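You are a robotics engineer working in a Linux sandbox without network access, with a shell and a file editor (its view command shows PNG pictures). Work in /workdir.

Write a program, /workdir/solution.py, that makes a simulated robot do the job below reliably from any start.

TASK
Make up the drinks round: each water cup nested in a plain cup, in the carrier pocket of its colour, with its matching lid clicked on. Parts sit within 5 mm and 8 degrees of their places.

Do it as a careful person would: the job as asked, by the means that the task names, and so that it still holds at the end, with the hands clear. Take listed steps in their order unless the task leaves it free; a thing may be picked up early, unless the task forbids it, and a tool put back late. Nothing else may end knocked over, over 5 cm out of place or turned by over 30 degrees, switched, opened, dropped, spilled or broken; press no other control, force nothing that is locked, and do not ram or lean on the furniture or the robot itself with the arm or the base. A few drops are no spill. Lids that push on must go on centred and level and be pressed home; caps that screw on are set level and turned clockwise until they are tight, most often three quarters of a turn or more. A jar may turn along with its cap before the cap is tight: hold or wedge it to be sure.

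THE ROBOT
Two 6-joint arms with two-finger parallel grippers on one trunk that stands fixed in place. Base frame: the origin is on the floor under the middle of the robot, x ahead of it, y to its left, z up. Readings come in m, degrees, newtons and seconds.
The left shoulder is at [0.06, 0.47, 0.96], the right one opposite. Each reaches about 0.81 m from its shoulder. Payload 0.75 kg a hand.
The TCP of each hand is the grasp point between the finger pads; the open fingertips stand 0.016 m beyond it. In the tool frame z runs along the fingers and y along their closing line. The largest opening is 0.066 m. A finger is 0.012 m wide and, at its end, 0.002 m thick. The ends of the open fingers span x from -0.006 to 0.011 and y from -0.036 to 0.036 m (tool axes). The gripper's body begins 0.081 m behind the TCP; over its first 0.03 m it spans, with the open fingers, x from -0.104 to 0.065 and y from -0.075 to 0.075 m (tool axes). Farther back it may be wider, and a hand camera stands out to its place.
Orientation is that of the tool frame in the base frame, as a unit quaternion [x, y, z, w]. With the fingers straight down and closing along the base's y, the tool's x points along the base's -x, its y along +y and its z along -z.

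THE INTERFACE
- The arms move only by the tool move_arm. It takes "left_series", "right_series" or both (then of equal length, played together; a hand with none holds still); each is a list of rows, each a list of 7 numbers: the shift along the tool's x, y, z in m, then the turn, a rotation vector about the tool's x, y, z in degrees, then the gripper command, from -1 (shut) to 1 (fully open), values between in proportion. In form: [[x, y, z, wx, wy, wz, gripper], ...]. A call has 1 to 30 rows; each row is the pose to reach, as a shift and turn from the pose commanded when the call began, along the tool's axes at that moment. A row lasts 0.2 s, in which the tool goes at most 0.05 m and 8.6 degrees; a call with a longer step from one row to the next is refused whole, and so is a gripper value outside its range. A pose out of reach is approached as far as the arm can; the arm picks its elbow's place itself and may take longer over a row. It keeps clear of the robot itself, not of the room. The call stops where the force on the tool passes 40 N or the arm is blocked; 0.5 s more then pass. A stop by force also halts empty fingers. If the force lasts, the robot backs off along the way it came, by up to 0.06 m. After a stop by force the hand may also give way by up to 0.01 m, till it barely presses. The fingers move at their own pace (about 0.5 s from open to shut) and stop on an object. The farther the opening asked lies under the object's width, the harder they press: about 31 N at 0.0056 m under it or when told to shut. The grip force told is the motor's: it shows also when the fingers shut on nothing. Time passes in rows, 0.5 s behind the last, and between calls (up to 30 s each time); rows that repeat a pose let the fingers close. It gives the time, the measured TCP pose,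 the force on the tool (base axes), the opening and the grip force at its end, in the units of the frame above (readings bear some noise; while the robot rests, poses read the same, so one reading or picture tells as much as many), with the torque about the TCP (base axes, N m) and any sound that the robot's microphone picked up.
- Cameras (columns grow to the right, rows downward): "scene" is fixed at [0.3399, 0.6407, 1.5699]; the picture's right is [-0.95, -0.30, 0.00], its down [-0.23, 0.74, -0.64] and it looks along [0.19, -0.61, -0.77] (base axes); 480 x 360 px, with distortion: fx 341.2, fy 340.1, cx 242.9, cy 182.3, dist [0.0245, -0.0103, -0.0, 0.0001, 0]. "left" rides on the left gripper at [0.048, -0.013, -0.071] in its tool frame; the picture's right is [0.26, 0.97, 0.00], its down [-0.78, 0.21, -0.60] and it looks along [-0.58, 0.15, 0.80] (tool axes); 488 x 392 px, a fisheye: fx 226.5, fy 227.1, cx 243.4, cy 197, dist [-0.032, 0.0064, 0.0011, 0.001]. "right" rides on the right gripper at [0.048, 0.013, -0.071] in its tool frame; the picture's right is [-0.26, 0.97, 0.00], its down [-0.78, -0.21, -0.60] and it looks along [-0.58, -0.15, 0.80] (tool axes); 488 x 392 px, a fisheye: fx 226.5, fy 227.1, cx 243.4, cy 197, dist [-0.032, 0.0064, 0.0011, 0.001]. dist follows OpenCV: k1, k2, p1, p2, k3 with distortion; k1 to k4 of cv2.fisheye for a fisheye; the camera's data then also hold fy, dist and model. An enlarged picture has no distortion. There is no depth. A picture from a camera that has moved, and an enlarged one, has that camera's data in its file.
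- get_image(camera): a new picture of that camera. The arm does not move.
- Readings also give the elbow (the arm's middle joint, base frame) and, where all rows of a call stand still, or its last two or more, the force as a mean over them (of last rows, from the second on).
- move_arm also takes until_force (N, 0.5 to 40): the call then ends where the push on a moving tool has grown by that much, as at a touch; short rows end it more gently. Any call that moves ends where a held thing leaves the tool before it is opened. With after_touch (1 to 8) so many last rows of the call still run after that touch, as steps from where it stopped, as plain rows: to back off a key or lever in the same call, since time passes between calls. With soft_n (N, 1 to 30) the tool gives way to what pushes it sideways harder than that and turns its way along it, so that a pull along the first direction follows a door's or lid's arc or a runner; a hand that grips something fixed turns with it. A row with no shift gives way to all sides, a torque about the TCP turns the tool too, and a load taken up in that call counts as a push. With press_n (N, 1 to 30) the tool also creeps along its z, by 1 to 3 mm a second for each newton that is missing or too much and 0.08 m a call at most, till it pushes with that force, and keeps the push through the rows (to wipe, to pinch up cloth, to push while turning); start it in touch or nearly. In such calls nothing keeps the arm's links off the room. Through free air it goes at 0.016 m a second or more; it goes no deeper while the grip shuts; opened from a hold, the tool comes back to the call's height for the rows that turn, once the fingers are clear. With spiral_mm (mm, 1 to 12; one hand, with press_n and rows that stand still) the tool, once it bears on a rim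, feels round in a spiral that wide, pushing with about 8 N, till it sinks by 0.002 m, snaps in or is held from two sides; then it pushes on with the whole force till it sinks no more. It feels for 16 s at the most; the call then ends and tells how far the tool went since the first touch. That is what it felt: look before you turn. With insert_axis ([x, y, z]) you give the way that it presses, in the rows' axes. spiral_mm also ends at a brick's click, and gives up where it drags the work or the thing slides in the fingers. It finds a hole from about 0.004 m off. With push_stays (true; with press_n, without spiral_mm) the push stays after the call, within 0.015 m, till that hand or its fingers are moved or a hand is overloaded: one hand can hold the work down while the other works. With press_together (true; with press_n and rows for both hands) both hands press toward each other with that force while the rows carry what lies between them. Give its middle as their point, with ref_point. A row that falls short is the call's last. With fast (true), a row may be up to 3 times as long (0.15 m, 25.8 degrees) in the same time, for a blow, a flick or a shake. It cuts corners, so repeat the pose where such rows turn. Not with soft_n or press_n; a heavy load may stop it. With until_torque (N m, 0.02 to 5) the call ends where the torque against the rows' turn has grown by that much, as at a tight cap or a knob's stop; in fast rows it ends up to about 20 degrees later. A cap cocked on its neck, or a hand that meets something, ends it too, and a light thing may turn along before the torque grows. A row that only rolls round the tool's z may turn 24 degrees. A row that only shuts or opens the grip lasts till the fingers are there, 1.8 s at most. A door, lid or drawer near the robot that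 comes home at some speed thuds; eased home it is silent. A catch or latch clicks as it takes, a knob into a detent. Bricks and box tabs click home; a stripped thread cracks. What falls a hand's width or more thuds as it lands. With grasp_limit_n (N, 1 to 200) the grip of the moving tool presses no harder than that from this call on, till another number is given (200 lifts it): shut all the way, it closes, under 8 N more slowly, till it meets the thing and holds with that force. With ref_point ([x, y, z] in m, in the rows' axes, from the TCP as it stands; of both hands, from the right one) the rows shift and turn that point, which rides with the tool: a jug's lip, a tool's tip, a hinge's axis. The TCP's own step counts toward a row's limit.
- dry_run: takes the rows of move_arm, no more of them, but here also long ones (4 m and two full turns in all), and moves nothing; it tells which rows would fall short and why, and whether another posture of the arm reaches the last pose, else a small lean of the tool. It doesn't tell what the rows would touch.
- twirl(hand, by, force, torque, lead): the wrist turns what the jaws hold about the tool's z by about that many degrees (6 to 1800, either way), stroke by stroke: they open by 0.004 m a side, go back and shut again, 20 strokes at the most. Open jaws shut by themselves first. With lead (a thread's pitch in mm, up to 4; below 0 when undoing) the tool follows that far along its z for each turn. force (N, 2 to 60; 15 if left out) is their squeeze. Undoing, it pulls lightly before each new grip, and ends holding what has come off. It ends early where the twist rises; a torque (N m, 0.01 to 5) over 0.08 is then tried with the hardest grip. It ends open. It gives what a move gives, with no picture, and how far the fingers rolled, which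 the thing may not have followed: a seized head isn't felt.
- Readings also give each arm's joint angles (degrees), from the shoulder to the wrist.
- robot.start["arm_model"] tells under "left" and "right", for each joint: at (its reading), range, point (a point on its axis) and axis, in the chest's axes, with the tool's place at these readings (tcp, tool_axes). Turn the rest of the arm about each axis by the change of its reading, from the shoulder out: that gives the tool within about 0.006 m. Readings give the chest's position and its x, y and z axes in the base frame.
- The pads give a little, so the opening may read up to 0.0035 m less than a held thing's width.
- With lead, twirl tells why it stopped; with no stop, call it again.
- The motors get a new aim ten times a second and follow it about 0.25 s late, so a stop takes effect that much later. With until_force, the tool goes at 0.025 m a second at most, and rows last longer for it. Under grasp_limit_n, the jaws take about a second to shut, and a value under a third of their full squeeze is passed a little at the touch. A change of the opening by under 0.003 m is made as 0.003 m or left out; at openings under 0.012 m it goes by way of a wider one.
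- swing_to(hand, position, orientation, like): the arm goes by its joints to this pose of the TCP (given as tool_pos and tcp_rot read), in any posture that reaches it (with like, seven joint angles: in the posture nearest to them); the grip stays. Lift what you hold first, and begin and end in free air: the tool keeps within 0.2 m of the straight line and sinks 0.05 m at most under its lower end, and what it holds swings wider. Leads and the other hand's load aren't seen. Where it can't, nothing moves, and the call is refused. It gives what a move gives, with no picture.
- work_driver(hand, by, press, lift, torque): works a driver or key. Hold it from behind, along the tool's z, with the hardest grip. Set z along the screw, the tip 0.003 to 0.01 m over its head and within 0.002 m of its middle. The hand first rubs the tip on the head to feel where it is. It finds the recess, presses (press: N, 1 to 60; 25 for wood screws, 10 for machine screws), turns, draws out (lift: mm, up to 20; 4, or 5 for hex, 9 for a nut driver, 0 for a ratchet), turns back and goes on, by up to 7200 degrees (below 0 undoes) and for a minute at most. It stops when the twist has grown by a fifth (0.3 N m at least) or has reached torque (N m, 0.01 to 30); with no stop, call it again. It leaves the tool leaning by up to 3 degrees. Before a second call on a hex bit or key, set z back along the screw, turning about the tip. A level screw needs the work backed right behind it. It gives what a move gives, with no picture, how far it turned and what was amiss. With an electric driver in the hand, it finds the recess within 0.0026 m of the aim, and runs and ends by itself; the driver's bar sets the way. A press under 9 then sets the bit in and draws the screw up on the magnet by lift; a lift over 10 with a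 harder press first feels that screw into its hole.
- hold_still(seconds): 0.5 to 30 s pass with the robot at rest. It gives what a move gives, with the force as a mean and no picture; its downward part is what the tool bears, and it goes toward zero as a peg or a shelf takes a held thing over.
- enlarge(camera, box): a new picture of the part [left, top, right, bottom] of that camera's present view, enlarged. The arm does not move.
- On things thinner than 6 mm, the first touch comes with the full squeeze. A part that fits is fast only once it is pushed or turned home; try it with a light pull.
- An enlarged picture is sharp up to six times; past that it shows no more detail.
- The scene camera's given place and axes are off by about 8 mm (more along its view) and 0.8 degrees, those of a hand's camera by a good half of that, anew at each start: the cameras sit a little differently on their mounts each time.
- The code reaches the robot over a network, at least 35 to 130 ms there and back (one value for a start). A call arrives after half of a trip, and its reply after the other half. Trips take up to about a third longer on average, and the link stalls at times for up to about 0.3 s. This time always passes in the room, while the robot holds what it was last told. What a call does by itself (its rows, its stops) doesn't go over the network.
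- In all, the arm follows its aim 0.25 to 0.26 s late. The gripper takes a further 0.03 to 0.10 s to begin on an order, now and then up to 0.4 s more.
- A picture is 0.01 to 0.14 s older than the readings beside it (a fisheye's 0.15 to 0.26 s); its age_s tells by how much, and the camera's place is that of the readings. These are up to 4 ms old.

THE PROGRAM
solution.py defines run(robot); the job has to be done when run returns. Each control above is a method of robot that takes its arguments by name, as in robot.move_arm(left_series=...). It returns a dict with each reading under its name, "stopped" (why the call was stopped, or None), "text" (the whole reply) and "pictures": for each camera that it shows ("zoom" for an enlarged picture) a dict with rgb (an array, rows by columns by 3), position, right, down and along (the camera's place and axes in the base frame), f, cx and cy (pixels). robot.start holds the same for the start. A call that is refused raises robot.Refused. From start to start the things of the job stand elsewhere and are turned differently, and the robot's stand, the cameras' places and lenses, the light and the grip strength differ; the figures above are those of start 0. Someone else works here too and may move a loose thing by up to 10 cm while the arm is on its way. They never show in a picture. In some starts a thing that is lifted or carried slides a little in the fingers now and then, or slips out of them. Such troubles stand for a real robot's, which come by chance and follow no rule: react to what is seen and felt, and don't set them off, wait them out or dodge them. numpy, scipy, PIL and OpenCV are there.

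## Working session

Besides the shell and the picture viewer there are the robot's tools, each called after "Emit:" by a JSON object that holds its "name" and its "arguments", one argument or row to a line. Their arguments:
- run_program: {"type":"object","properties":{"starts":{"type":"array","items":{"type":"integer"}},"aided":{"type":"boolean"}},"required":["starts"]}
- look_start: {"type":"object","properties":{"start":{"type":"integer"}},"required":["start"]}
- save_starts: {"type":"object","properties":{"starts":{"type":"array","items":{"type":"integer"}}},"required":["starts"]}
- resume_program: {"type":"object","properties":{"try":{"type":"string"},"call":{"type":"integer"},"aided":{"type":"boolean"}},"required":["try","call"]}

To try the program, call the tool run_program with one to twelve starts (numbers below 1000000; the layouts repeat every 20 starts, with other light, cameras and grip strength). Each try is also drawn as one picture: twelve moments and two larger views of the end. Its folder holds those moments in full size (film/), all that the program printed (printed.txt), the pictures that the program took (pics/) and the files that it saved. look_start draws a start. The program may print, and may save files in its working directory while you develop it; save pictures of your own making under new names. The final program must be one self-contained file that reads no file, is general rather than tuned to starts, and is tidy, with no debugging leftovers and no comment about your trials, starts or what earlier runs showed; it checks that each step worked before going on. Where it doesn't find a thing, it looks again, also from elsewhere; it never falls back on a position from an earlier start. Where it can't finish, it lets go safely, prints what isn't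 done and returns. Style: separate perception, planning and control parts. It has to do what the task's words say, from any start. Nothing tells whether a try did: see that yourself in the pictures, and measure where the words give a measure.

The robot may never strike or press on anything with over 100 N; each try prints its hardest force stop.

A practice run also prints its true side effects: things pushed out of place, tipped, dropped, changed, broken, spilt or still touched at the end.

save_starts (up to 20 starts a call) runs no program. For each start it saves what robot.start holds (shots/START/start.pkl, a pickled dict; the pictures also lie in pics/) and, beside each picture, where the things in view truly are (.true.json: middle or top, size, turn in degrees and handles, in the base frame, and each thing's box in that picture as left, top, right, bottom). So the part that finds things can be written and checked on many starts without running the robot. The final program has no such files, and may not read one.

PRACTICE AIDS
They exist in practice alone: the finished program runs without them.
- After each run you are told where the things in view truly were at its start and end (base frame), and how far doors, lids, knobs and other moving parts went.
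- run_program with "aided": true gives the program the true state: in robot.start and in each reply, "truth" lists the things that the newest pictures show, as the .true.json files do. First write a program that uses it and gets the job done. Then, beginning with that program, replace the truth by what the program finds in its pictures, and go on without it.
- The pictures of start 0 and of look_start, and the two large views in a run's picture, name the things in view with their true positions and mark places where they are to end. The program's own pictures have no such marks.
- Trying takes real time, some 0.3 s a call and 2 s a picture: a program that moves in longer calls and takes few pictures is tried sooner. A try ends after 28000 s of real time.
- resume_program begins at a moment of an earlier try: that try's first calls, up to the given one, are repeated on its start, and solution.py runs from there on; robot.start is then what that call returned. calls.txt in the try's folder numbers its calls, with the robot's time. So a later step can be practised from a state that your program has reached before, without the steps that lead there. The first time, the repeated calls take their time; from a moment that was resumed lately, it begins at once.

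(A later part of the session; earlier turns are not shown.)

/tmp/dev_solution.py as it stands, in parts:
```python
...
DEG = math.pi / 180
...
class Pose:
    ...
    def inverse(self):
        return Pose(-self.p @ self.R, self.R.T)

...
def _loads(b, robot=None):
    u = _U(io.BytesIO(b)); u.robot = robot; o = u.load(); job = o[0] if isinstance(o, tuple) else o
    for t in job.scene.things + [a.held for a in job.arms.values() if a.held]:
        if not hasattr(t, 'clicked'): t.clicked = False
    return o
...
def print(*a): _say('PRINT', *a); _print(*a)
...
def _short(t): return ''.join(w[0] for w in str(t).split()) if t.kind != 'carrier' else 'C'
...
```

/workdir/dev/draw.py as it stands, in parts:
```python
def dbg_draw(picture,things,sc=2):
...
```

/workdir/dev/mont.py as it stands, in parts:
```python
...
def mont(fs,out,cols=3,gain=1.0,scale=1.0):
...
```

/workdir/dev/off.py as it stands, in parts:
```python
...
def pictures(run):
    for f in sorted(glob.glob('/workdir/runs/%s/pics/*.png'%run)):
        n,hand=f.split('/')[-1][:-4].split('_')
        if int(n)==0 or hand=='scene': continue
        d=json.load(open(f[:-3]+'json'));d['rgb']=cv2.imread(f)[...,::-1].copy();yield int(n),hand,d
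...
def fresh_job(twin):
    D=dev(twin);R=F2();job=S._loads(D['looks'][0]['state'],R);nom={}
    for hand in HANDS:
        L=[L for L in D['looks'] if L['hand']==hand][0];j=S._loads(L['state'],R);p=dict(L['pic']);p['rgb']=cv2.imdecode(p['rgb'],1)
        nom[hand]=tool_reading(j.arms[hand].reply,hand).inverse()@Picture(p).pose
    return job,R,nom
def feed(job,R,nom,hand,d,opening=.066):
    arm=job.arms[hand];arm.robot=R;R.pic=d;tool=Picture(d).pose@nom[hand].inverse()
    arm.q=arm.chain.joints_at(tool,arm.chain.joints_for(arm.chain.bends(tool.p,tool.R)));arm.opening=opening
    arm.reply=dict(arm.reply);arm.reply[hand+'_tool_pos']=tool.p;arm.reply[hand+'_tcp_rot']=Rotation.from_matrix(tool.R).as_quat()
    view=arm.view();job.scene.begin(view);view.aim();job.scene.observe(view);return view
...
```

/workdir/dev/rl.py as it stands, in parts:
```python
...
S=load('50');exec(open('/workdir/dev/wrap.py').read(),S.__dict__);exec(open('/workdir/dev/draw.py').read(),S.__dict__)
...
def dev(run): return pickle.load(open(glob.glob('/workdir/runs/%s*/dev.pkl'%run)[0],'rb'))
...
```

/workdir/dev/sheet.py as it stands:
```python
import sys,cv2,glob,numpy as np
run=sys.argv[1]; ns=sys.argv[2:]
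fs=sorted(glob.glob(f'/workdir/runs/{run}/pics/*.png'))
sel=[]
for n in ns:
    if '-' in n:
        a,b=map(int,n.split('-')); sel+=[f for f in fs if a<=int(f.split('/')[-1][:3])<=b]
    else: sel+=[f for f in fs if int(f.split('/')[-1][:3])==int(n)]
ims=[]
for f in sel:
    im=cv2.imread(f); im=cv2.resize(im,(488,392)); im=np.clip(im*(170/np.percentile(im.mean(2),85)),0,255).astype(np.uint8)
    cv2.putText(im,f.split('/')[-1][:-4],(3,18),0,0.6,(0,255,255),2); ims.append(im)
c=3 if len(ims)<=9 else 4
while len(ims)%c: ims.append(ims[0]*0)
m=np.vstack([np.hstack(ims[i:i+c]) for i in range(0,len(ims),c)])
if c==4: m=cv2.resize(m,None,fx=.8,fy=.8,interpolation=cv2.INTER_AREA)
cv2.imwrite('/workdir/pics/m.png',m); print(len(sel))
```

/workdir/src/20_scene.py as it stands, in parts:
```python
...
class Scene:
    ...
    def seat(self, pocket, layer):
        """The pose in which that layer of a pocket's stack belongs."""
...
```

View /workdir/pics/m.png

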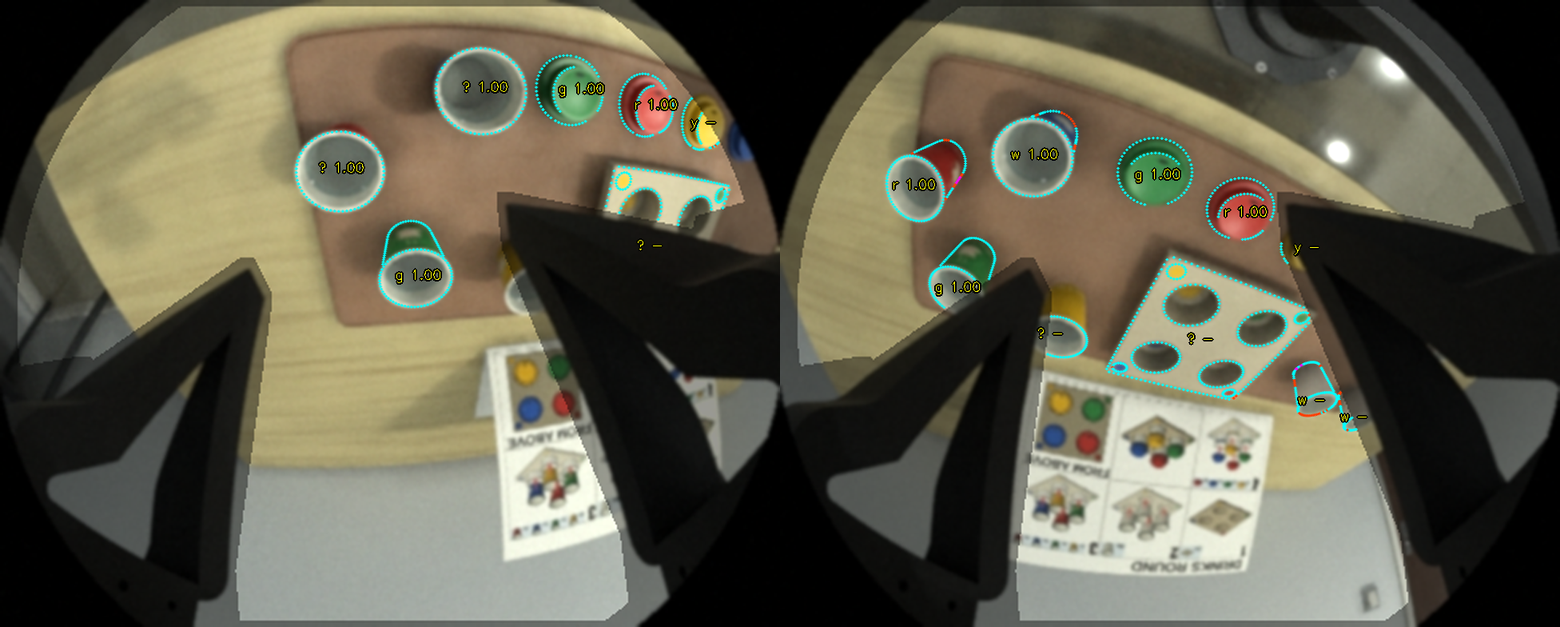

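```bash
cd /workdir && ls runs/039_start64/pics/*.png | xargs -n1 basename | sed 's/.png//;s/_right/r/;s/_left/l/' | tr '\n' ' '; grep -c . runs/039_start64/calls.txt; awk '$2>395 && $2<760' runs/039_start64/calls.txt | awk '{printf "%s:%s%s ",$1,int($2),substr($4,1,1)}'
```

```text
000l 000r 000_scene 006l 010r 012r 015r 019l 022l 024l 026l 031l 035l 039l 041l 049l 052l 054l 057l 061l 064l 067l 073l 076l 078l 082l 086l 089l 092l 098l 100l 103l 105l 109l 112l 114l 120l 124r 131r 138r 141r 144r 147r 150r 157r 159r 162r 168r 172r 174r 177r 184r 186r 188r 191r 194r 196r 198r 205r 207r 210r 212r 215r 217r 219r 225r 228l 232l 234l 237l 240l 242l 248l 250l 261l 263l 265l 267l 270l 273l 275l 283l 287r 289r 292r 297r 302r 305r 308r 313r 315r 317r 323r 327r 332l 335r 338l 340l 344r 346r 349l 352r 354r 356r 360l 362l 364l 366l 369r 371r 373r 376l 379l 381l 384r 386r 392r 395r 397r 400r 407r 409r 411r 413r 416r 418r 422r 425r 428r 431l 434r 436r 438r 440r 444l 446l 448l 450l 453r 455r 457r 460l 462l 465l 468r 470r 472r 475r 477r 483r 486r 488r 491r 500r 504r 506r 508r 512r 514r 516r 518r 520r 522r 525l 527l 529l 531l 534r 537r 539r 542l 544l 546l 549r 551r 554l 556l 558l 560l 564r 566r 568r 571l 573l 575l 577l 579l 583l 586l 588l 594l 603l 549
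228:396m 229:396g 230:399m 231:402m 232:402g 233:406m 234:406g 235:409m 236:409g 237:410m 238:412m 239:413m 240:415m 241:416m 242:418m 243:420m 244:421g 245:425m 246:429m 247:429g 248:434m 249:434g 250:437m 251:440m 252:440g 253:444m 254:445m 255:447m 256:448m 257:448g 258:451m 259:452m 260:453m 261:454g 262:456m 263:460m 264:460g 265:465m 266:469m 267:469g 268:471m 269:474m 270:477m 271:477g 272:480m 273:480g 274:484m 275:484g 276:486m 277:487m 278:489m 279:490m 280:491m 281:492g 282:494m 283:497m 284:498m 285:499g 286:499s 287:503m 288:506m 289:506g 290:510m 291:513m 292:513g 293:517m 294:520m 295:520g 296:523m 297:523g 298:527m 299:530m 300:530g 301:533m 302:533g 303:536m 304:539m 305:539g 306:543m 307:546m 308:546g 309:550m 310:550g 311:553m 312:553g 313:556m 314:559m 315:559g 316:562m 317:562g 318:565m 319:565g 320:568m 321:568g 322:572m 323:575m 324:575g 325:578m 326:579g 327:582m 328:582g 329:585m 330:588m 331:588g 332:591m 333:591g 334:595m 335:595g 336:598m 337:602m 338:602g 339:606m 340:606g 341:609m 342:610m 343:612m 344:613m 345:614m 346:614g 347:617m 348:620m 349:620g 350:622m 351:622g 352:626m 353:626g 354:629m 355:631m 356:632m 357:634m 358:636m 359:640m 360:640g 361:641m 362:641g 363:645m 364:645g 365:648m 366:648g 367:651m 368:654m 369:654g 370:656m 371:656g 372:660m 373:661m 374:661g 375:664m 376:667m 377:667g 378:668s 379:671m 380:671g 381:675m 382:678m 383:678g 384:682m 385:685m 386:685g 387:687m 388:687g 389:691m 390:691g 391:693m 392:693g 393:697m 394:700m 395:700g 396:703m 397:703g 398:705m 399:705g 400:709m 401:709g 402:712m 403:716m 404:716g 405:719m 406:719g 407:722m 408:722g 409:726m 410:729m 411:729g 412:732m 413:732g 414:736m 415:737g 416:740m 417:743m 418:743g 419:747m 420:748g 421:750m 422:750g 423:753m 424:756m 425:756g 426:758m 427:758g 
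```

```bash
cd /workdir && python3 dev/sheet.py 039_start64 283-346
```

```text
19
```

View /workdir/pics/m.png

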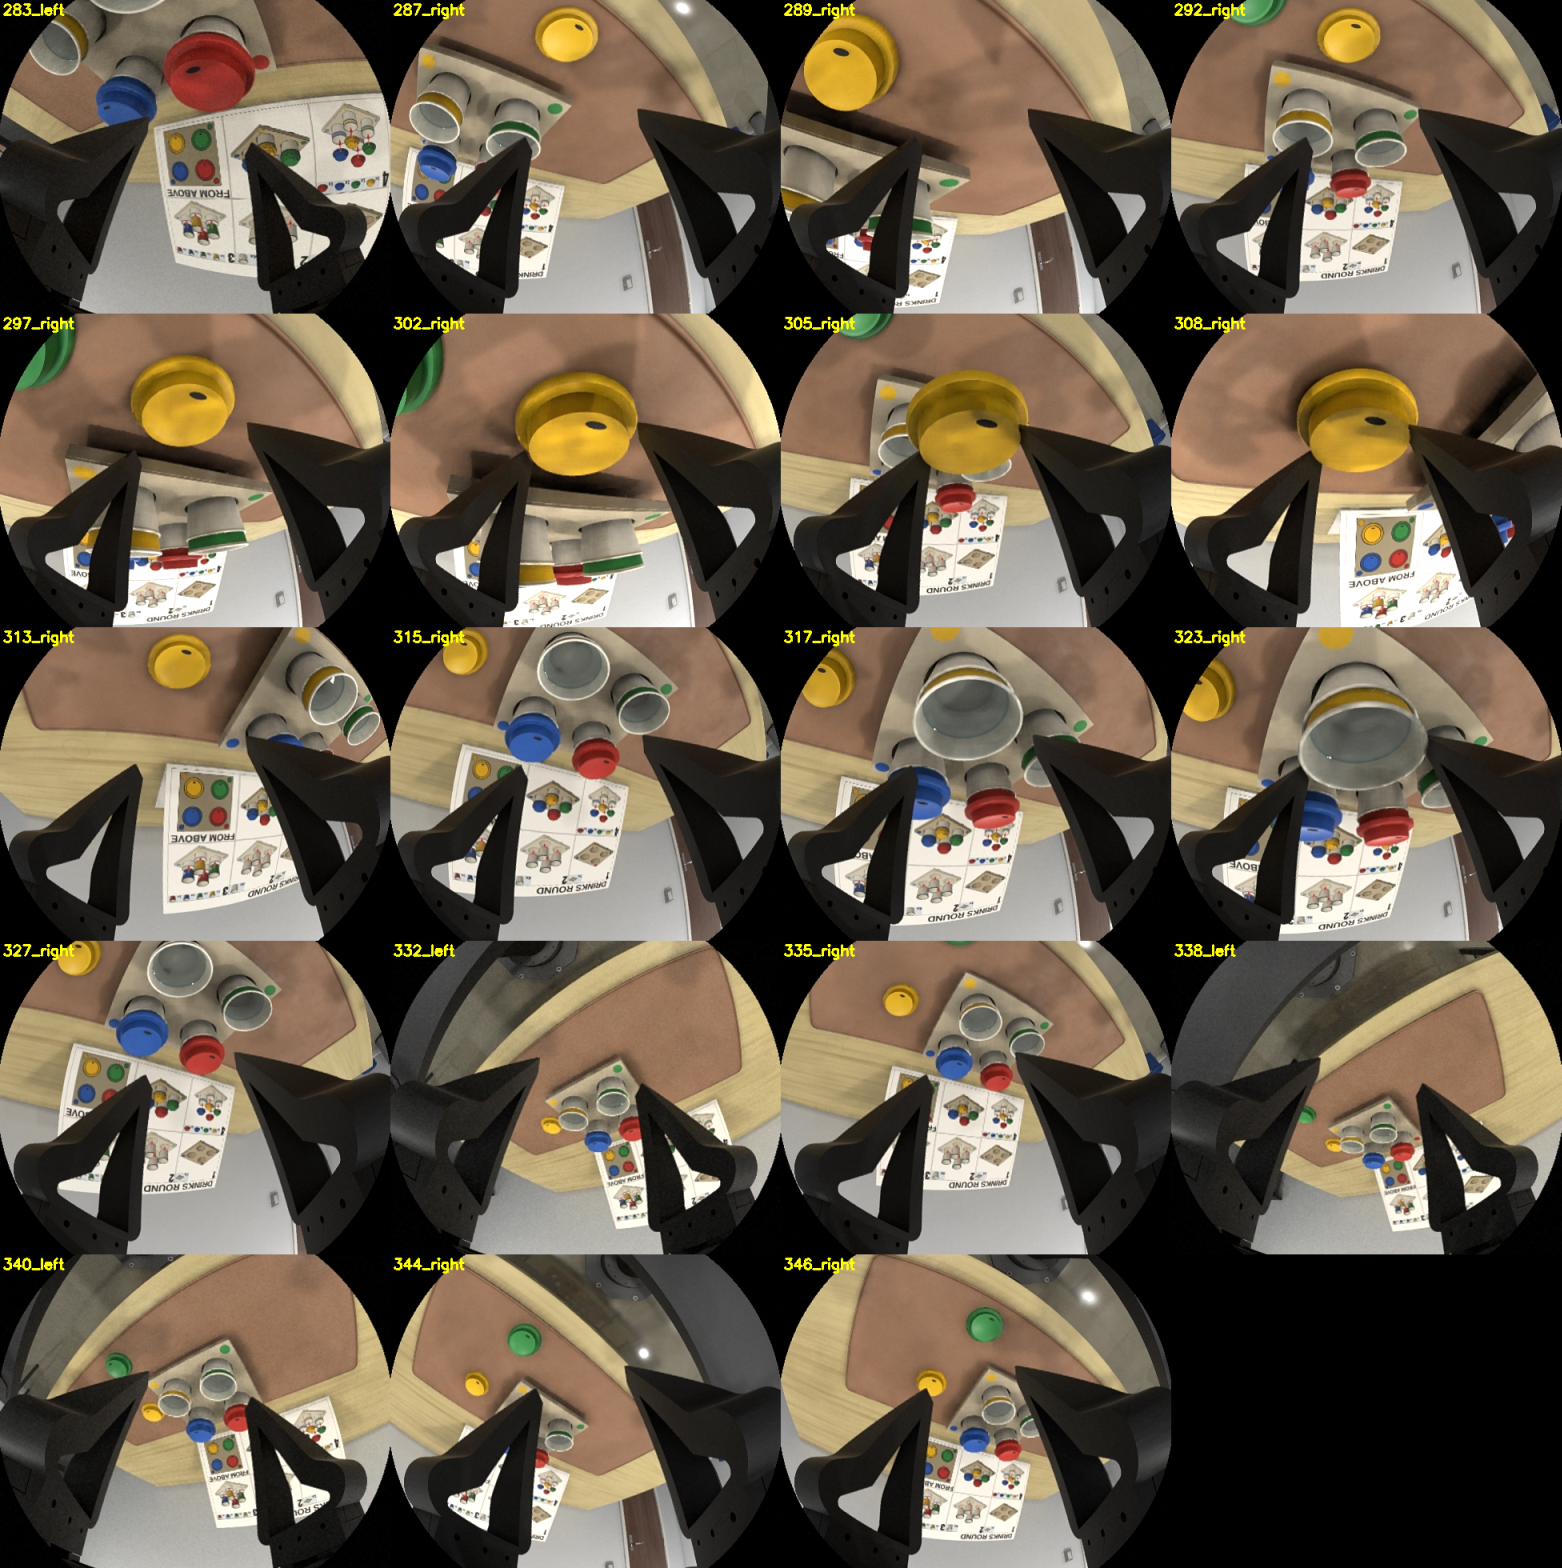

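```bash
cd /workdir/dev && grep -n "TAKE\|LOOK" ../runs/040_start64/log.txt | tail -32 | cut -c1-150
```

```text
285:  #214 LOOK70 l t387 [-0.3  2.2 -0.1] [0.6 0.2 0.1]  C:68 rl:100 bl:100 yl:96 gwc:44 
287:  #216 LOOK71 l t389 [0.1 0.1 0.2] [-0. -0.  0.]  C:74 rl:100 bl:100 yl:98 gwc:42 
291:  #219 LOOK72 l t393 [-0.   0.  -0.2] [ 0.1 -0.1  0.1]  bl:100 yl:82 gwc:35 
295:  #222 LOOK73 l t399 [-0.5 -1.1 -0.4] [-0.1  0.2 -0.1] HELD 0.93 sq0.009 [-0.1 -0.2  0.5] [ 0.1 -0.1 -0. ] C:100 rl:100 gl:100 yl:100 
299:  #224 LOOK74 l t404 [ 0.9 -0.3  1.4] [ 0.1 -0.2  0. ] HELD 0.97 sq0.008 [ 0.   0.  -0.1] [-0.1  0.1  0. ] C:76 pc:89 bwc:96 ywc:100 
301:  #226 LOOK75 l t407 [-0.5  1.3 -0.7] [-0.2  0.2  0.1] HELD 1.00 sq0.010 [-0.3  0.   0. ] [ 0.1 -0.   0. ] C:72 pc:85 rwc:92 ywc:84 
305:  #230 LOOK76 l t411 [ 0.   0.1 -0.1] [0.  0.1 0. ] HELD 1.00 sq0.013 [ 0. -0.  0.] [-0.5 -1.1  0. ] C:75 pc:86 bwc:100 rwc:88 ywc:87 
318:  #241 LOOK77 l t427 [ 0.1 -0.7 -0.7] [-0.  -0.1 -0. ]  pc:93 ywc:100 bl:89 
321:TAKE left red lid [390.9 -29.9 755. ] pocket 3 tilt 32 cost 1.9
323:  #243 LOOK78 l t431 [-0.4 -0.  -1.8] [-0.  -0.2  0.1]  C:100 rl:100 gl:100 yl:100 pc:73 pc:68 rwc:88 ywc:100 gwc:100 
326:  #246 LOOK79 l t437 [0.5 1.4 0.3] [ 0.1  0.1 -0. ]  C:99 rl:100 gl:100 yl:100 ywc:97 
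330:  #249 LOOK80 l t441 [-0.3 -0.3  0.1] [-0. -0.  0.]  C:83 rl:99 yl:98 pc:98 ywc:43 
334:  #252 LOOK81 l t447 [-0.3 -1.2 -0.2] [-0.1  0.  -0. ] HELD 1.00 sq0.008 [ 0.3 -0.8  0.8] [-0.3  0.2 -0.9] C:100 gl:100 yl:100 pc:72 rwc:85 gwc:10
338:  #254 LOOK82 l t451 [0.4 0.1 2. ] [-0.1 -0.1 -0. ] HELD 0.98 sq0.010 [-0.2 -0.   0. ] [0.1 0.3 0.8] C:94 pc:53 rwc:97 ywc:100 bl:95 
340:  #256 LOOK83 l t454 [-0.   0.1  0. ] [0.  0.1 0. ] HELD 1.00 sq0.011 [-0.1  0.   0.1] [-0.  -0.1 -0. ] C:94 pc:72 ywc:100 
349:  #263 LOOK84 l t464 [-0.1 -0.5 -0.5] [-0.  0. -0.]  C:89 pc:70 ywc:100 bl:91 rl:92 
352:TAKE right yellow lid [390.9  60.2 754.8] pocket 1 tilt 24 cost 0.4
355:  #266 LOOK85 r t472 [0.2 0.1 0.1] [0.1 0.1 0. ]  C:97 yl:100 pc:85 pc:91 ywc:100 gwc:94 bl:97 
357:  #268 LOOK86 r t477 [-0.2  0.2 -0.1] [-0.1  0.1  0. ]  C:100 yl:100 
362:  #272 LOOK87 r t482 [0.1 0.  0.1] [0.1 0.1 0. ]  C:98 yl:100 
366:  #275 LOOK88 r t488 [-0.1 -0.3  0.1] [ 0.  -0.1 -0.1] HELD 1.00 sq0.007 [0.1 1.6 0.6] [0.1 0.1 0. ] C:96 pc:93 ywc:100 bl:97 
370:  #277 LOOK89 r t491 [-0.1 -0.  -0. ] [0.  0.1 0.1] HELD 0.91 sq0.004 [-0.  -0.1  0.1] [-0.4 -0.1 -0.4] C:95 pc:88 ywc:96 bl:88 rl:100 
372:  #279 LOOK90 r t494 [-0.1 -0.  -0.2] [ 0. -0. -0.] HELD 0.88 sq-0.001 [ 0.4  0.1 -0.4] [ 0.3 -0.1 -0.1] C:94 pc:96 rl:93 
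382:  #287 LOOK91 r t506 [ 0.3 -0.  -0.3] [-0. -0. -0.]  C:95 pc:70 gwc:100 bl:89 rl:86 yl:100 
385:TAKE left green lid [ 390.8 -120.3  755.1] pocket 0 tilt 36 cost 2.2
388:  #290 LOOK92 l t514 [-0.3 -0.1 -1.6] [ 0.1 -0.  -0.1]  C:93 gl:100 pc:81 bl:91 yl:88 
390:  #292 LOOK93 l t519 [ 0.3  0.6 -0.2] [0.1 0.1 0. ]  C:100 gl:100 
393:  #294 LOOK94 l t521 [-0.1  0.1 -0.1] [0. 0. 0.]  gl:99 
397:  #297 LOOK95 l t527 [-0.3 -1.1 -0.2] [-0.1 -0.1  0.1] HELD 1.00 sq0.002 [-0.6  0.7  0.5] [0.1 0.3 0.9] C:96 pc:82 bl:93 yl:88 
401:  #299 LOOK96 l t531 [0.5 0.5 1.4] [ 0.1  0.  -0. ] HELD 1.00 sq0.002 [-0.1  0.   0. ] [ 0.   0.1 -0.7] C:98 pc:88 gwc:100 rl:88 yl:76 
403:  #301 LOOK97 l t534 [0.3 0.4 0.1] [ 0. -0.  0.] HELD 1.00 sq0.007 [-0.2  0.   0.2] [ 0.1 -0.1 -0. ] C:98 pc:81 gwc:95 bl:99 
413:  #309 LOOK98 l t545 [-0.4 -0.  -0.5] [ 0.  -0.2 -0.1]  C:94 pc:45 bl:94 rl:94 yl:72 gl:95 
```

```bash
cd /workdir/dev && cat > o2.py <<'E'
from off import *
job0,R,nom=fresh_job('040_start64');D=dev('040_start64')
job=S._loads(D['looks'][85]['state'],R);ims=[]
def show(job):
    sc=job.scene
    for k,st in enumerate(sc.stacks):
        print('    ',k,' '.join('%s[%s lean%.0f]'%(S._short(t),np.round((sc.seat(k,0).inverse()@t.pose.p)*1000,1),t.pose.lean/DEG) for t in st))
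    print('     loose',[(S._short(t),np.round(t.pose.p*1000)) for t in sc.loose])
for n,hand,d in pictures('039_start64'):
    if 287<=n<=302:
        v=feed(job,R,nom,hand,d,.059)
        print(n,hand,' '.join('%s:%d'%(S._short(t),100*t.match) for t in job.scene.things if t.match is not None),job.missing);show(job)
        if n>287: ims.append(dbg_draw(v.picture,job.scene.located))
mont(ims,'/workdir/pics/m.png',2,1,.8)
E
python3 o2.py
```

```text
287 right C:96 yl:100 pc:93 pc:64 ywc:88 gwc:96 bl:93 []
     0 pc[[ 0.9 -0.5  0.7] lean0] gwc[[ 1.2 -0.3 13.7] lean0]
     1 pc[[-0.  -1.3  0.2] lean1] ywc[[-0.8 -0.9 14.7] lean1]
     2 pc[[-0.1 -0.4  1. ] lean0] bwc[[ 0.3 -0.2 14. ] lean1] bl[[ 1.  -0.4 71. ] lean0]
     3 pc[[-0.6 -2.8  1.3] lean1] rwc[[-1.  -1.4 13.3] lean0] rl[[-0.3 -1.  70.2] lean1]
     loose [('gl', array([ 391., -120.,  755.])), ('yl', array([390.,  60., 755.]))]
289 right C:100 yl:100 []
     0 pc[[ 0.6 -0.6  0.7] lean0] gwc[[ 0.8 -0.3 13.7] lean0]
     1 pc[[-0.1 -1.4  0.2] lean1] ywc[[-0.9 -1.  14.8] lean1]
     2 pc[[-0.2 -0.5  1. ] lean0] bwc[[ 0.2 -0.3 14. ] lean1] bl[[ 0.9 -0.5 71. ] lean0]
     3 pc[[-0.7 -2.9  1.3] lean1] rwc[[-1.1 -1.4 13.3] lean0] rl[[-0.4 -1.1 70.2] lean1]
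     loose [('gl', array([ 391., -120.,  755.])), ('yl', array([410., -14., 755.]))]
292 right C:98 pc:40 ywc:100 gwc:100 rl:86 yl:100 []
     0 pc[[ 1.  -1.2  0.7] lean0] gwc[[ 0.7 -0.4 13.7] lean0]
     1 pc[[ 0.4 -1.3  0.3] lean1] ywc[[-0.5 -0.1 14.7] lean1]
     2 pc[[-0.1 -0.3  1. ] lean0] bwc[[ 0.2 -0.1 14. ] lean1] bl[[ 0.9 -0.3 71. ] lean0]
     3 pc[[-0.5 -2.9  1.4] lean1] rwc[[-1.1 -1.5 13.3] lean0] rl[[ 0.1 -1.  71.1] lean1]
     loose [('gl', array([ 390., -120.,  755.])), ('yl', array([411., -14., 755.]))]
297 right C:100 pc:99 gwc:90 rl:63 yl:100 []
     0 pc[[ 0.7 -1.1  0.6] lean0] gwc[[ 0.3 -0.2 13.8] lean0]
     1 pc[[ 0.7 -1.   0.3] lean1] ywc[[-0.4  0.1 14.9] lean1]
     2 pc[[-0.3 -0.2  1.1] lean0] bwc[[ 0.1  0.  14.1] lean1] bl[[ 0.8 -0.2 71.1] lean0]
     3 pc[[-0.6 -2.8  1.4] lean1] rwc[[-1.2 -1.4 13.3] lean0] rl[[ 0.  -0.6 71.4] lean1]
     loose [('gl', array([ 390., -120.,  755.])), ('yl', array([411., -14., 755.]))]
302 right C:100 pc:84 ywc:65 gwc:84 rl:40 yl:97 []
     0 pc[[ 0.5 -1.1  0.6] lean0] gwc[[ 0.3 -0.5 13.9] lean0]
     1 pc[[ 1.1 -0.9  0.4] lean1]
     2 pc[[-0.2 -0.3  1.2] lean0] bwc[[ 0.1 -0.  14.2] lean1] bl[[ 0.8 -0.2 71.2] lean0]
     3 pc[[-0.5 -2.8  1.5] lean1] rwc[[-1.2 -1.5 13.4] lean0] rl[[ 0.  -0.6 71.5] lean1]
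     loose [('gl', array([ 390., -120.,  755.])), ('ywc', array([498., -35., 779.])), ('yl', array([411., -14., 755.]))]
```

View /workdir/pics/m.png

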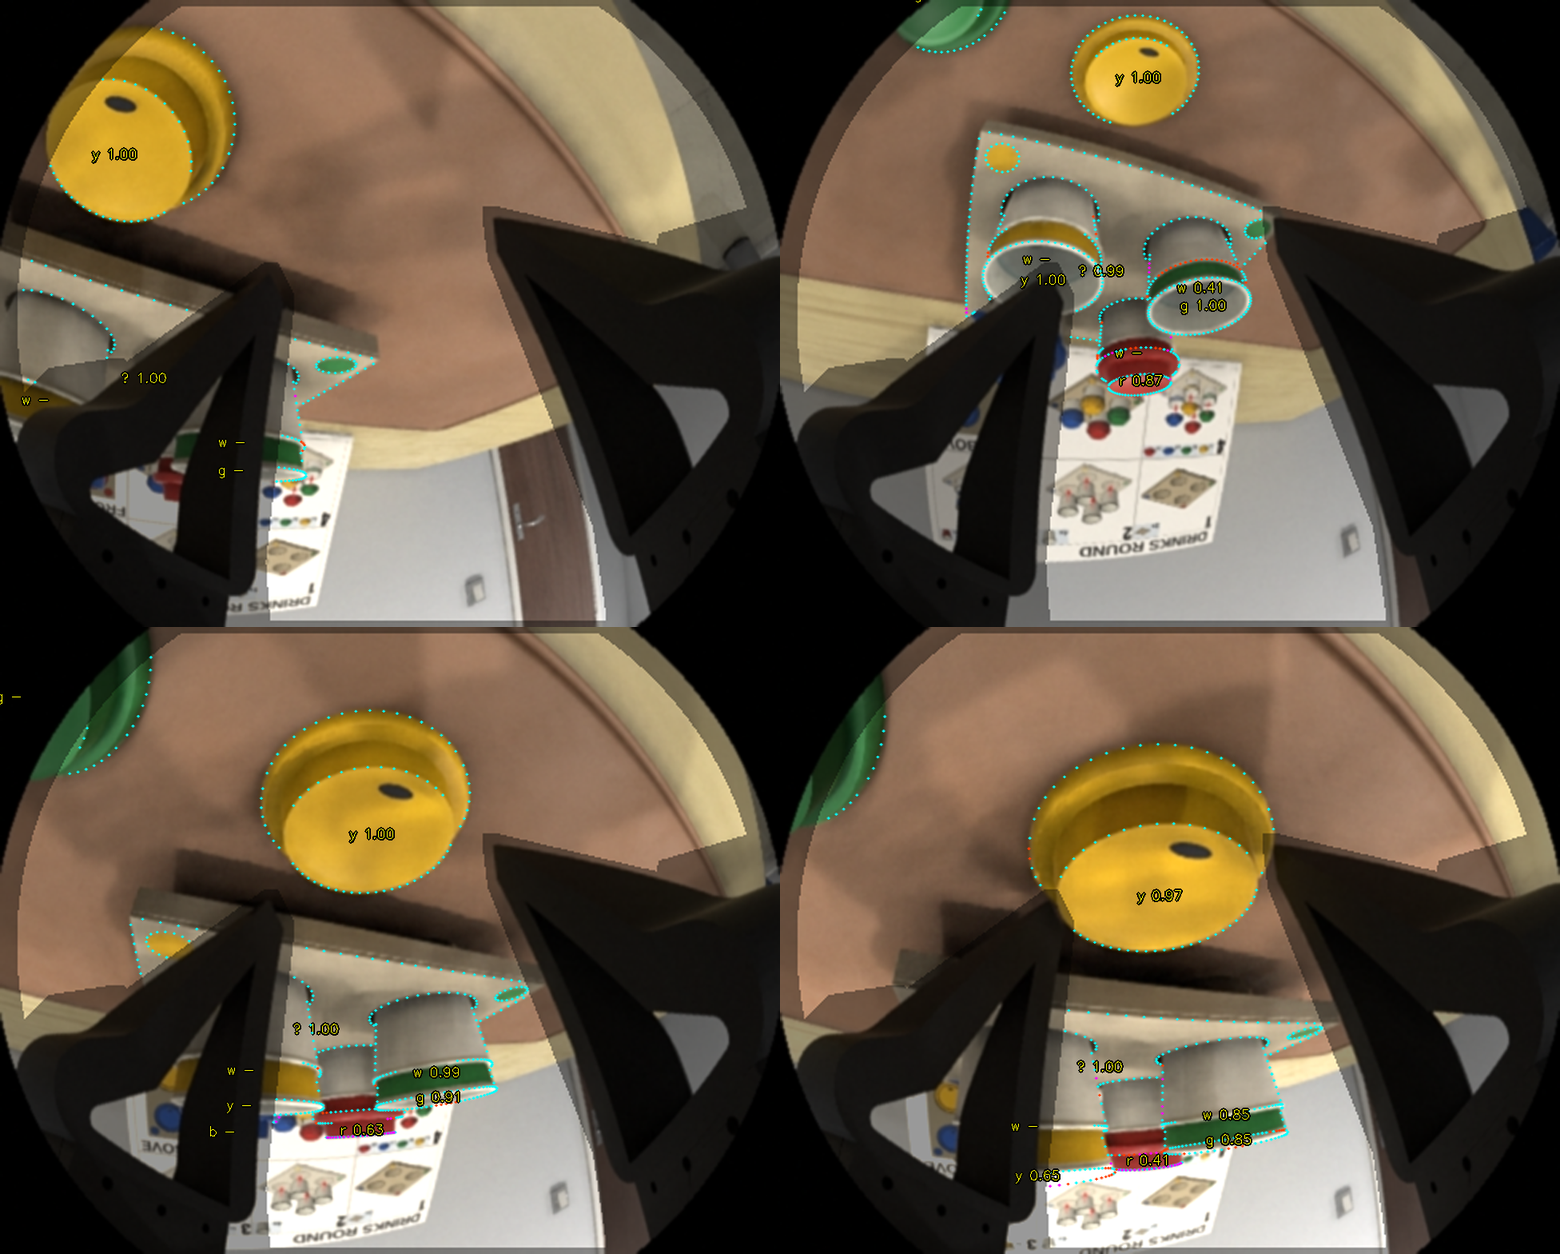

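```bash
cd /workdir && ls runs/039_start76/pics/*.png | xargs -n1 basename | sed 's/.png//;s/_right/r/;s/_left/l/' | tr '\n' ' '; python3 dev/sheet.py 039_start76 368-420; grep -n "TAKE\|PRINT\|fingers" runs/040_start76/log.txt | head -40 | cut -c1-160
```

```text
000l 000r 000_scene 006l 010r 013r 017l 019l 022l 024l 027l 029l 033l 037l 039l 046l 048l 051l 053l 061l 063l 066l 068l 072l 073l 076l 079l 082l 085l 092l 094l 097l 099l 103l 106l 110l 117l 119l 123l 125l 129l 132l 134l 140l 143l 145l 147l 154l 156l 160l 162l 169l 171l 173l 175l 179l 182l 184l 190l 192l 195l 198l 201l 203l 207l 213l 216r 219r 225r 228r 232r 236r 240l 242l 247l 250l 253l 255l 260l 262l 265l 267l 270l 272l 274l 280l 282l 286l 288l 292l 295l 299l 301l 303l 305l 311l 314l 317l 319l 323l 325l 327l 335l 338l 340l 343l 346l 348l 351l 362l 364l 367l 369l 373l 375l 377l 387l 390l 392l 395l 398l 400l 402l 404l 414l 13
17:TAKE left plain cup [544.  411.2 755. ] pocket 3 tilt 16 cost 0.1
27:   #24 fingers 0.055 -> 0.0551 force 1.3 drift [1.1 0.1 0.1]
39:   #34 fingers 0.066 -> 0.0661 force 0.1 drift [ 0.1  0.2 -0.5]
44:TAKE left plain cup [512.1 294.1 755.1] pocket 0 tilt 16 cost 0.0
55:   #44 fingers 0.055 -> 0.0531 force 3.1 drift [ 0.1 -0.1 -0. ]
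58:PRINT Setback: the plain cup is not in the fingers as it should be
62:TAKE left plain cup [510.  293.5 755. ] pocket 0 tilt 16 cost 0.0
72:   #57 fingers 0.055 -> 0.0531 force 4.1 drift [-0.1  0.4 -0.2]
75:PRINT Setback: the plain cup is not in the fingers as it should be
79:TAKE left plain cup [509.  293.9 755. ] pocket 0 tilt 16 cost 0.0
89:   #70 fingers 0.055 -> 0.0560 force 1.4 drift [ 0.   0.5 -0.2]
101:   #80 fingers 0.066 -> 0.0661 force 0.0 drift [ 0.  -0.3 -0.2]
106:TAKE left plain cup [387.  419.3 755.2] pocket 2 tilt 16 cost 0.0
116:   #89 fingers 0.055 -> 0.0545 force 1.2 drift [ 0.1 -0.2 -0.3]
119:PRINT Setback: the plain cup is not in the fingers as it should be
123:TAKE left plain cup [385.  417.6 755. ] pocket 2 tilt 16 cost 0.1
128:PRINT Setback: the plain cup has moved
147:TAKE left plain cup [359.1 329.6 755.2] pocket 2 tilt 12 cost 0.1
157:   #123 fingers 0.055 -> 0.0542 force 1.7 drift [-0.2 -0.5 -0.1]
170:   #134 fingers 0.066 -> 0.0661 force 0.0 drift [-0.1  0.4 -0.3]
175:TAKE left plain cup [334.  399.8 755.2] pocket 1 tilt 16 cost 0.1
186:   #144 fingers 0.055 -> 0.0539 force 2.2 drift [0.5 0.3 0. ]
198:   #154 fingers 0.066 -> 0.0658 force 0.1 drift [-0.2  0.2  0. ]
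203:TAKE left red water cup [ 341.2 -137.1  755.2] pocket 3 tilt 32 cost 1.7
212:   #163 fingers 0.047 -> 0.0542 force 6.6 drift [0.  0.6 0. ]
224:   #172 fingers 0.066 -> 0.0658 force 0.2 drift [0.8 0.7 0.2]
229:TAKE right green water cup [ 440.  -248.1  755.3] pocket 0 tilt 16 cost 9.0
246:   #189 fingers 0.047 -> 0.0539 force 6.8 drift [0.2 0.2 0.1]
256:   #196 fingers 0.066 -> 0.0658 force 0.1 drift [-1.1  1.9 -0.6]
260:TAKE left green water cup [405.3   2.  755. ] pocket 0 tilt 16 cost 0.0
271:   #207 fingers 0.047 -> 0.0539 force 7.2 drift [-1.1  0.1 -0.2]
284:   #217 fingers 0.066 -> 0.0658 force 0.0 drift [-0.9  0.2 -0.8]
289:TAKE left blue water cup [455.2 -93.4 755.2] pocket 2 tilt 36 cost 3.1
298:   #226 fingers 0.047 -> 0.0542 force 6.5 drift [-0.3  0.   0.1]
310:   #235 fingers 0.066 -> 0.0658 force 0.2 drift [-0.   0.3  0.1]
315:TAKE left yellow water cup [545.  -86.5 755.2] pocket 1 tilt 52 cost 7.9
325:   #245 fingers 0.047 -> 0.0534 force 7.2 drift [ 0.2 -0.2  0.9]
339:   #257 fingers 0.066 -> 0.0661 force 0.1 drift [0.2 0.1 0. ]
344:TAKE left red lid [332.6  45.7 755. ] pocket 3 tilt 16 cost 0.9
353:   #267 fingers 0.040 -> 0.0493 force 8.5 drift [-0.7  0.6  0.2]
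```

View /workdir/pics/m.png

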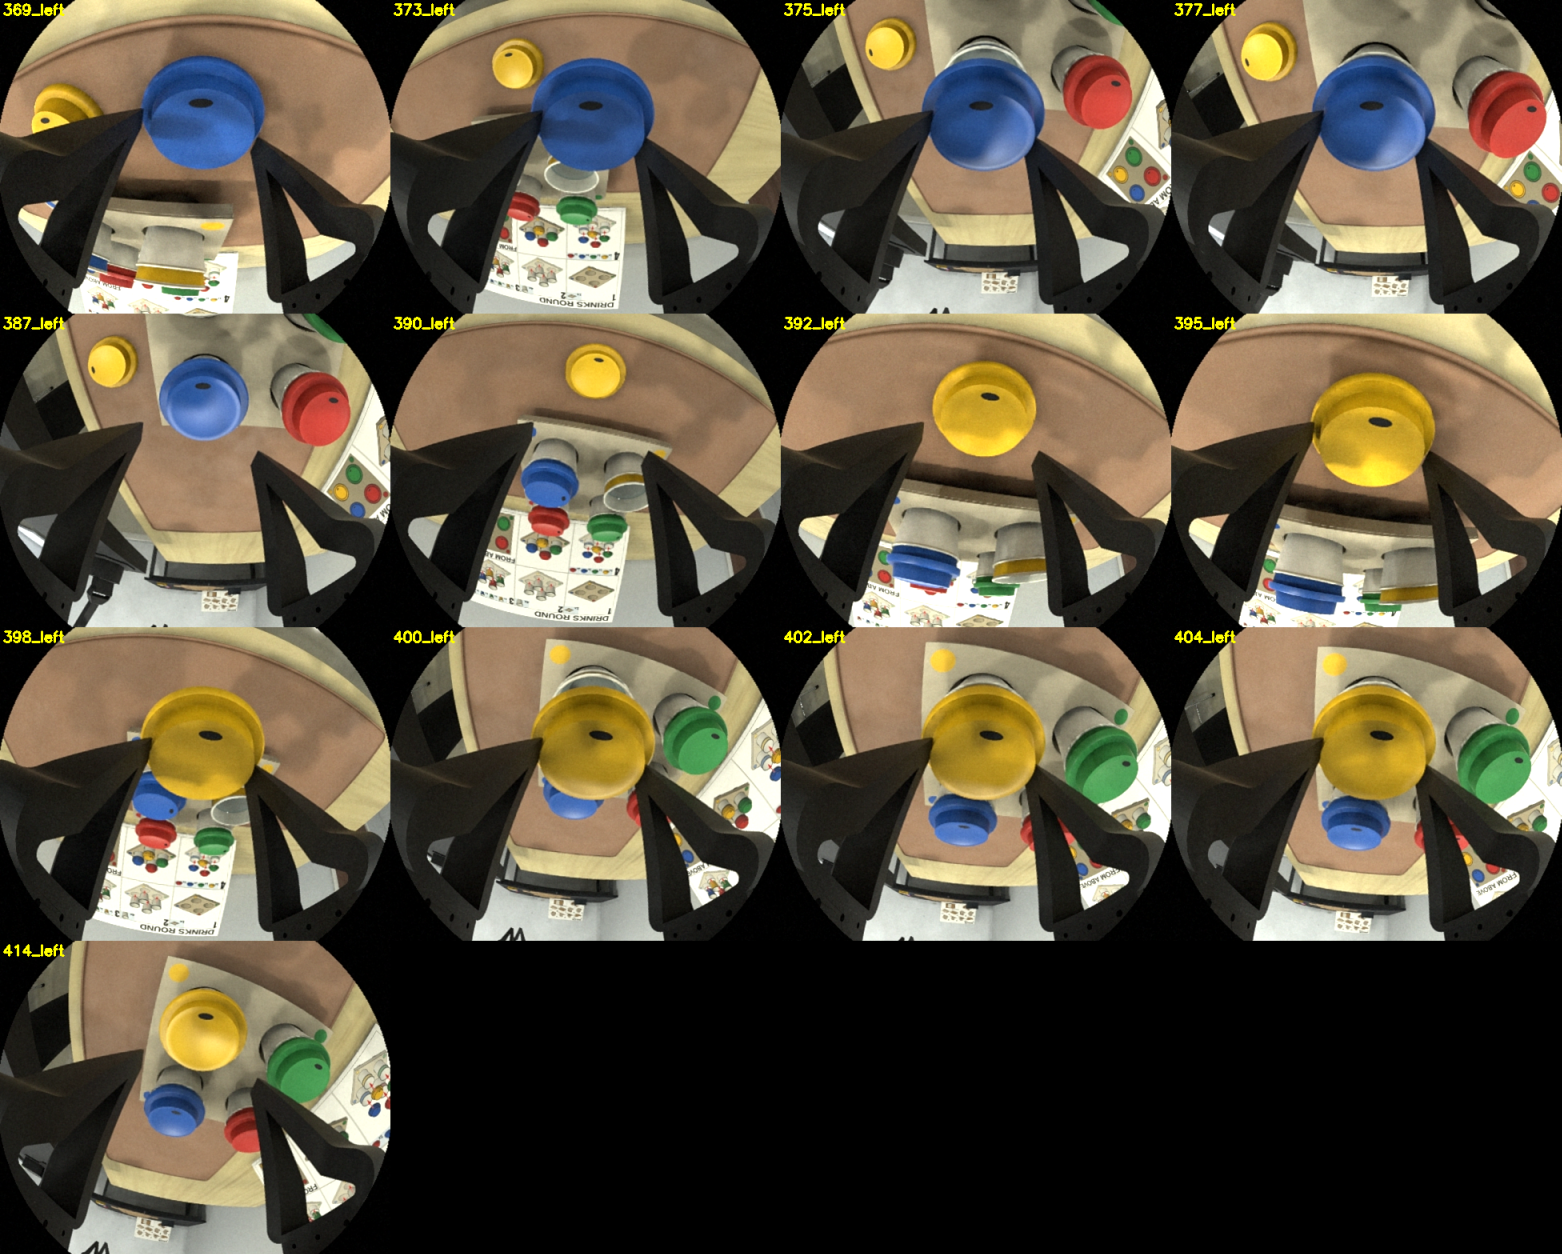

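```bash
cd /workdir && sed -n 44,92p runs/040_start76/log.txt | grep -v "stops so far" | cut -c1-210
```

```text
TAKE left plain cup [512.1 294.1 755.1] pocket 0 tilt 16 cost 0.0
   #37 l move n9 err [-0.4  0.  -2.3] [ 0.1 -0.1  0.1] want [-16.51, -21.78, 36.56, 0.31, -14.22, 1.8] miss [0.05, 0.02, 0.47, -0.13, -0.62, 0.19] F [14.9, -4.8, -0.2]
  #38 LOOK13 l t70 [0.4 0.  0.8] [-0.1 -0.   0. ]  C:100 pc:98 pc:97 
   #39 l move n11 err [ 0.9 -1.2  0.6] [-0.1 -0.2 -0.3] want [-0.03, 6.03, 4.13, 0.29, -10.0, -0.57] miss [0.06, -0.07, 0.03, 0.29, -0.2, -0.4] F [4.1, -1.9, 5.2]
  #40 LOOK14 l t74 [ 0.   0.2 -0.1] [ 0.  -0.1  0.1]  C:97 pc:98 
  steered z0.779 [ 1.1 -1.   0.5] [-0.1 -0.3 -0.2] q [20.1 26.3 97.5  4.9 41.6 -0.6]
   #41 l move n6 err [ 0.4 -1.4  0.9] [-0.2 -0.1  0. ] want [-0.04, 2.72, 0.83, -0.11, -3.22, 0.15] miss [0.08, -0.09, -0.02, 0.25, 0.03, -0.05] F [2.6, -0.6, 3.9]
   #42 l move n1 err [-0.1  0.2 -0. ] [ 0.   0.1 -0.1] want [-0.14, 0.09, 0.02, -0.01, -0.02, -0.62] miss [-0.04, 0.02, -0.05, 0.06, 0.08, -0.18] F [-2.9, 0.1, 3.2]
  #43 LOOK15 l t78 [ 0.   0.1 -0.2] [ 0.1 -0.1  0. ]  C:92 pc:96 
  steered z0.755 [ 0.1  0.5 -0.3] [ 0.   0.  -0.5] q [20.  29.  98.3  5.  38.5 -1.3]
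   #44 ODD {'stopped': 'stopped in row 6 (left hand): the held thing left the tool; the commanded pose is now the measured one'}
   #44 fingers 0.055 -> 0.0531 force 3.1 drift [ 0.1 -0.1 -0. ]
   #45 l move n9 err [-1.3  0.6 -4.7] [0.  0.4 0.4] want [-0.0, -8.69, -5.34, -0.49, 14.02, 0.66] miss [-0.01, 0.42, 0.24, -0.18, -0.26, 0.43] F [-1.5, 0.5, -7.1]
  #46 LOOK16 l t83 [-0.  -0.2 -0.2] [-0.   0.1 -0. ] HELD 0.45 sq0.097 [0. 0. 0.] [0. 0. 0.] C:92 
PRINT Setback: the plain cup is not in the fingers as it should be
STEP at call 47
   #49 l move n6 err [-1.3 -1.2 -0.8] [-0.   0.2 -0.2] want [0.48, -18.63, 5.55, -1.32, 20.35, 4.18] miss [0.14, -0.11, 0.29, 0.05, -0.03, -0.03] F [10.0, -3.7, 0.7]
  #50 LOOK17 l t87 [-0.2 -0.1 -0.4] [-0.1 -0.1 -0.1]  C:100 rl:100 yl:92 bl:100 pc:100 pc:97 pc:98 
TAKE left plain cup [510.  293.5 755. ] pocket 0 tilt 16 cost 0.0
   #51 l move n6 err [0.6 0.7 0.6] [-0.  -0.3  0.2] want [-0.25, 17.79, -5.69, 0.89, -20.15, -3.34] miss [-0.09, -0.16, 0.19, 0.0, -0.34, 0.14] F [-13.2, 3.8, -1.0]
  #52 LOOK18 l t90 [-0.1  0.1  0.9] [0.  0.1 0. ]  C:100 pc:97 pc:98 
   #53 l move n11 err [ 0.2 -0.2  0.7] [ 0.   0.1 -0.1] want [0.04, 6.35, 4.25, 0.34, -10.35, -0.66] miss [0.04, -0.01, -0.16, -0.03, 0.23, -0.09] F [3.4, -1.8, 4.3]
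  #54 LOOK19 l t94 [ 0.4 -0.  -0.1] [-0.  -0.   0.1]  C:97 pc:95 
  steered z0.779 [ 0.8 -0.3  0.6] [ 0.   0.  -0.1] q [20.2 26.2 97.5  4.6 42.  -0.3]
   #55 l move n6 err [ 0.5 -1.   0.3] [-0.1 -0.1 -0.3] want [-0.03, 2.6, 1.18, 0.13, -3.79, -0.12] miss [-0.0, -0.01, -0.04, 0.41, -0.04, -0.63] F [3.4, -2.1, 3.9]
  #56 LOOK20 l t96 [-0.1 -0.  -0.4] [ 0.1 -0.   0. ]  C:89 pc:96 
  steered z0.755 [ 0.5 -0.8 -0.1] [-0.1 -0.1 -0.3] q [20.2 28.8 98.7  5.1 38.2 -1. ]
   #57 ODD {'stopped': 'stopped in row 6 (left hand): the held thing left the tool; the commanded pose is now the measured one'}
   #57 fingers 0.055 -> 0.0531 force 4.1 drift [-0.1  0.4 -0.2]
   #58 l move n9 err [-0.8  0.8 -2.5] [0.1 0.4 0.3] want [-0.0, -8.73, -5.34, -0.44, 14.07, 0.59] miss [-0.03, 0.33, -0.08, -0.19, 0.15, 0.32] F [4.1, -2.3, -3.5]
  #59 LOOK21 l t101 [-0.  -0.1 -0.1] [-0.  0. -0.] HELD 0.47 sq0.097 [0. 0. 0.] [0. 0. 0.] C:89 
PRINT Setback: the plain cup is not in the fingers as it should be
STEP at call 60
   #62 l move n6 err [-1.9 -0.2 -1.1] [-0.   0.5 -0.1] want [0.18, -18.43, 5.56, -0.83, 19.99, 3.52] miss [-0.0, 0.02, 0.15, 0.05, 0.35, -0.1] F [12.4, -3.6, 2.5]
  #63 LOOK22 l t105 [ 0.   0.3 -0.1] [-0. -0.  0.]  C:100 rl:100 yl:96 bl:100 pc:100 pc:98 pc:98 
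TAKE left plain cup [509.  293.9 755. ] pocket 0 tilt 16 cost 0.0
   #64 l move n6 err [1.9 0.1 0.9] [ 0.  -0.3  0.1] want [-0.16, 17.58, -5.3, 0.99, -20.72, -3.37] miss [0.01, 0.05, -0.22, -0.06, -0.12, 0.11] F [-10.4, 3.6, 0.7]
  #65 LOOK23 l t108 [-0.1 -0.3  0.4] [-0.  0. -0.]  C:100 pc:95 pc:95 
   #66 l move n11 err [ 0.3 -0.2  0.2] [ 0.  0. -0.] want [-0.08, 6.12, 4.6, 0.34, -10.43, -0.58] miss [0.04, 0.03, -0.1, -0.05, 0.09, 0.08] F [2.3, -2.0, 4.9]
  #67 LOOK24 l t112 [0.1 0.2 0. ] [0. 0. 0.]  C:97 pc:98 
  steered z0.779 [0.5 0.1 0.3] [0. 0. 0.] q [20.2 26.1 97.9  4.5 41.8 -0.1]
   #68 l move n6 err [ 0.8 -0.3  0.3] [0.  0.1 0. ] want [-0.03, 2.61, 1.11, 0.25, -3.75, -0.31] miss [0.06, 0.11, -0.29, -0.11, 0.23, 0.15] F [2.3, -2.4, 4.1]
  #69 LOOK25 l t114 [ 0.1 -0.3 -0.3] [ 0.  -0.1  0. ]  C:89 pc:98 
  steered z0.755 [ 1.1 -0.5  0.1] [ 0. -0.  0.] q [20.2 28.8 98.7  4.7 38.3 -0.3]
   #70 ODD {'stopped': 'stopped in row 6 (left hand): the held thing left the tool; the commanded pose is now the measured one'}
   #70 fingers 0.055 -> 0.0560 force 1.4 drift [ 0.   0.5 -0.2]
   #71 l move n9 err [-0.6  0.7 -2.9] [0.1 0.2 0.1] want [-0.0, -8.75, -5.35, -0.38, 14.09, 0.51] miss [-0.01, 0.23, 0.21, -0.2, -0.28, 0.19] F [1.5, 0.2, -5.7]
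  #72 LOOK26 l t119 [-0.2  0.   0.2] [-0.   0.1 -0.1] HELD 0.96 sq0.056 [ 1.1  0.  -1.3] [-0.4 -0.3  0. ] C:100 pc:97 
STEP at call 72
```

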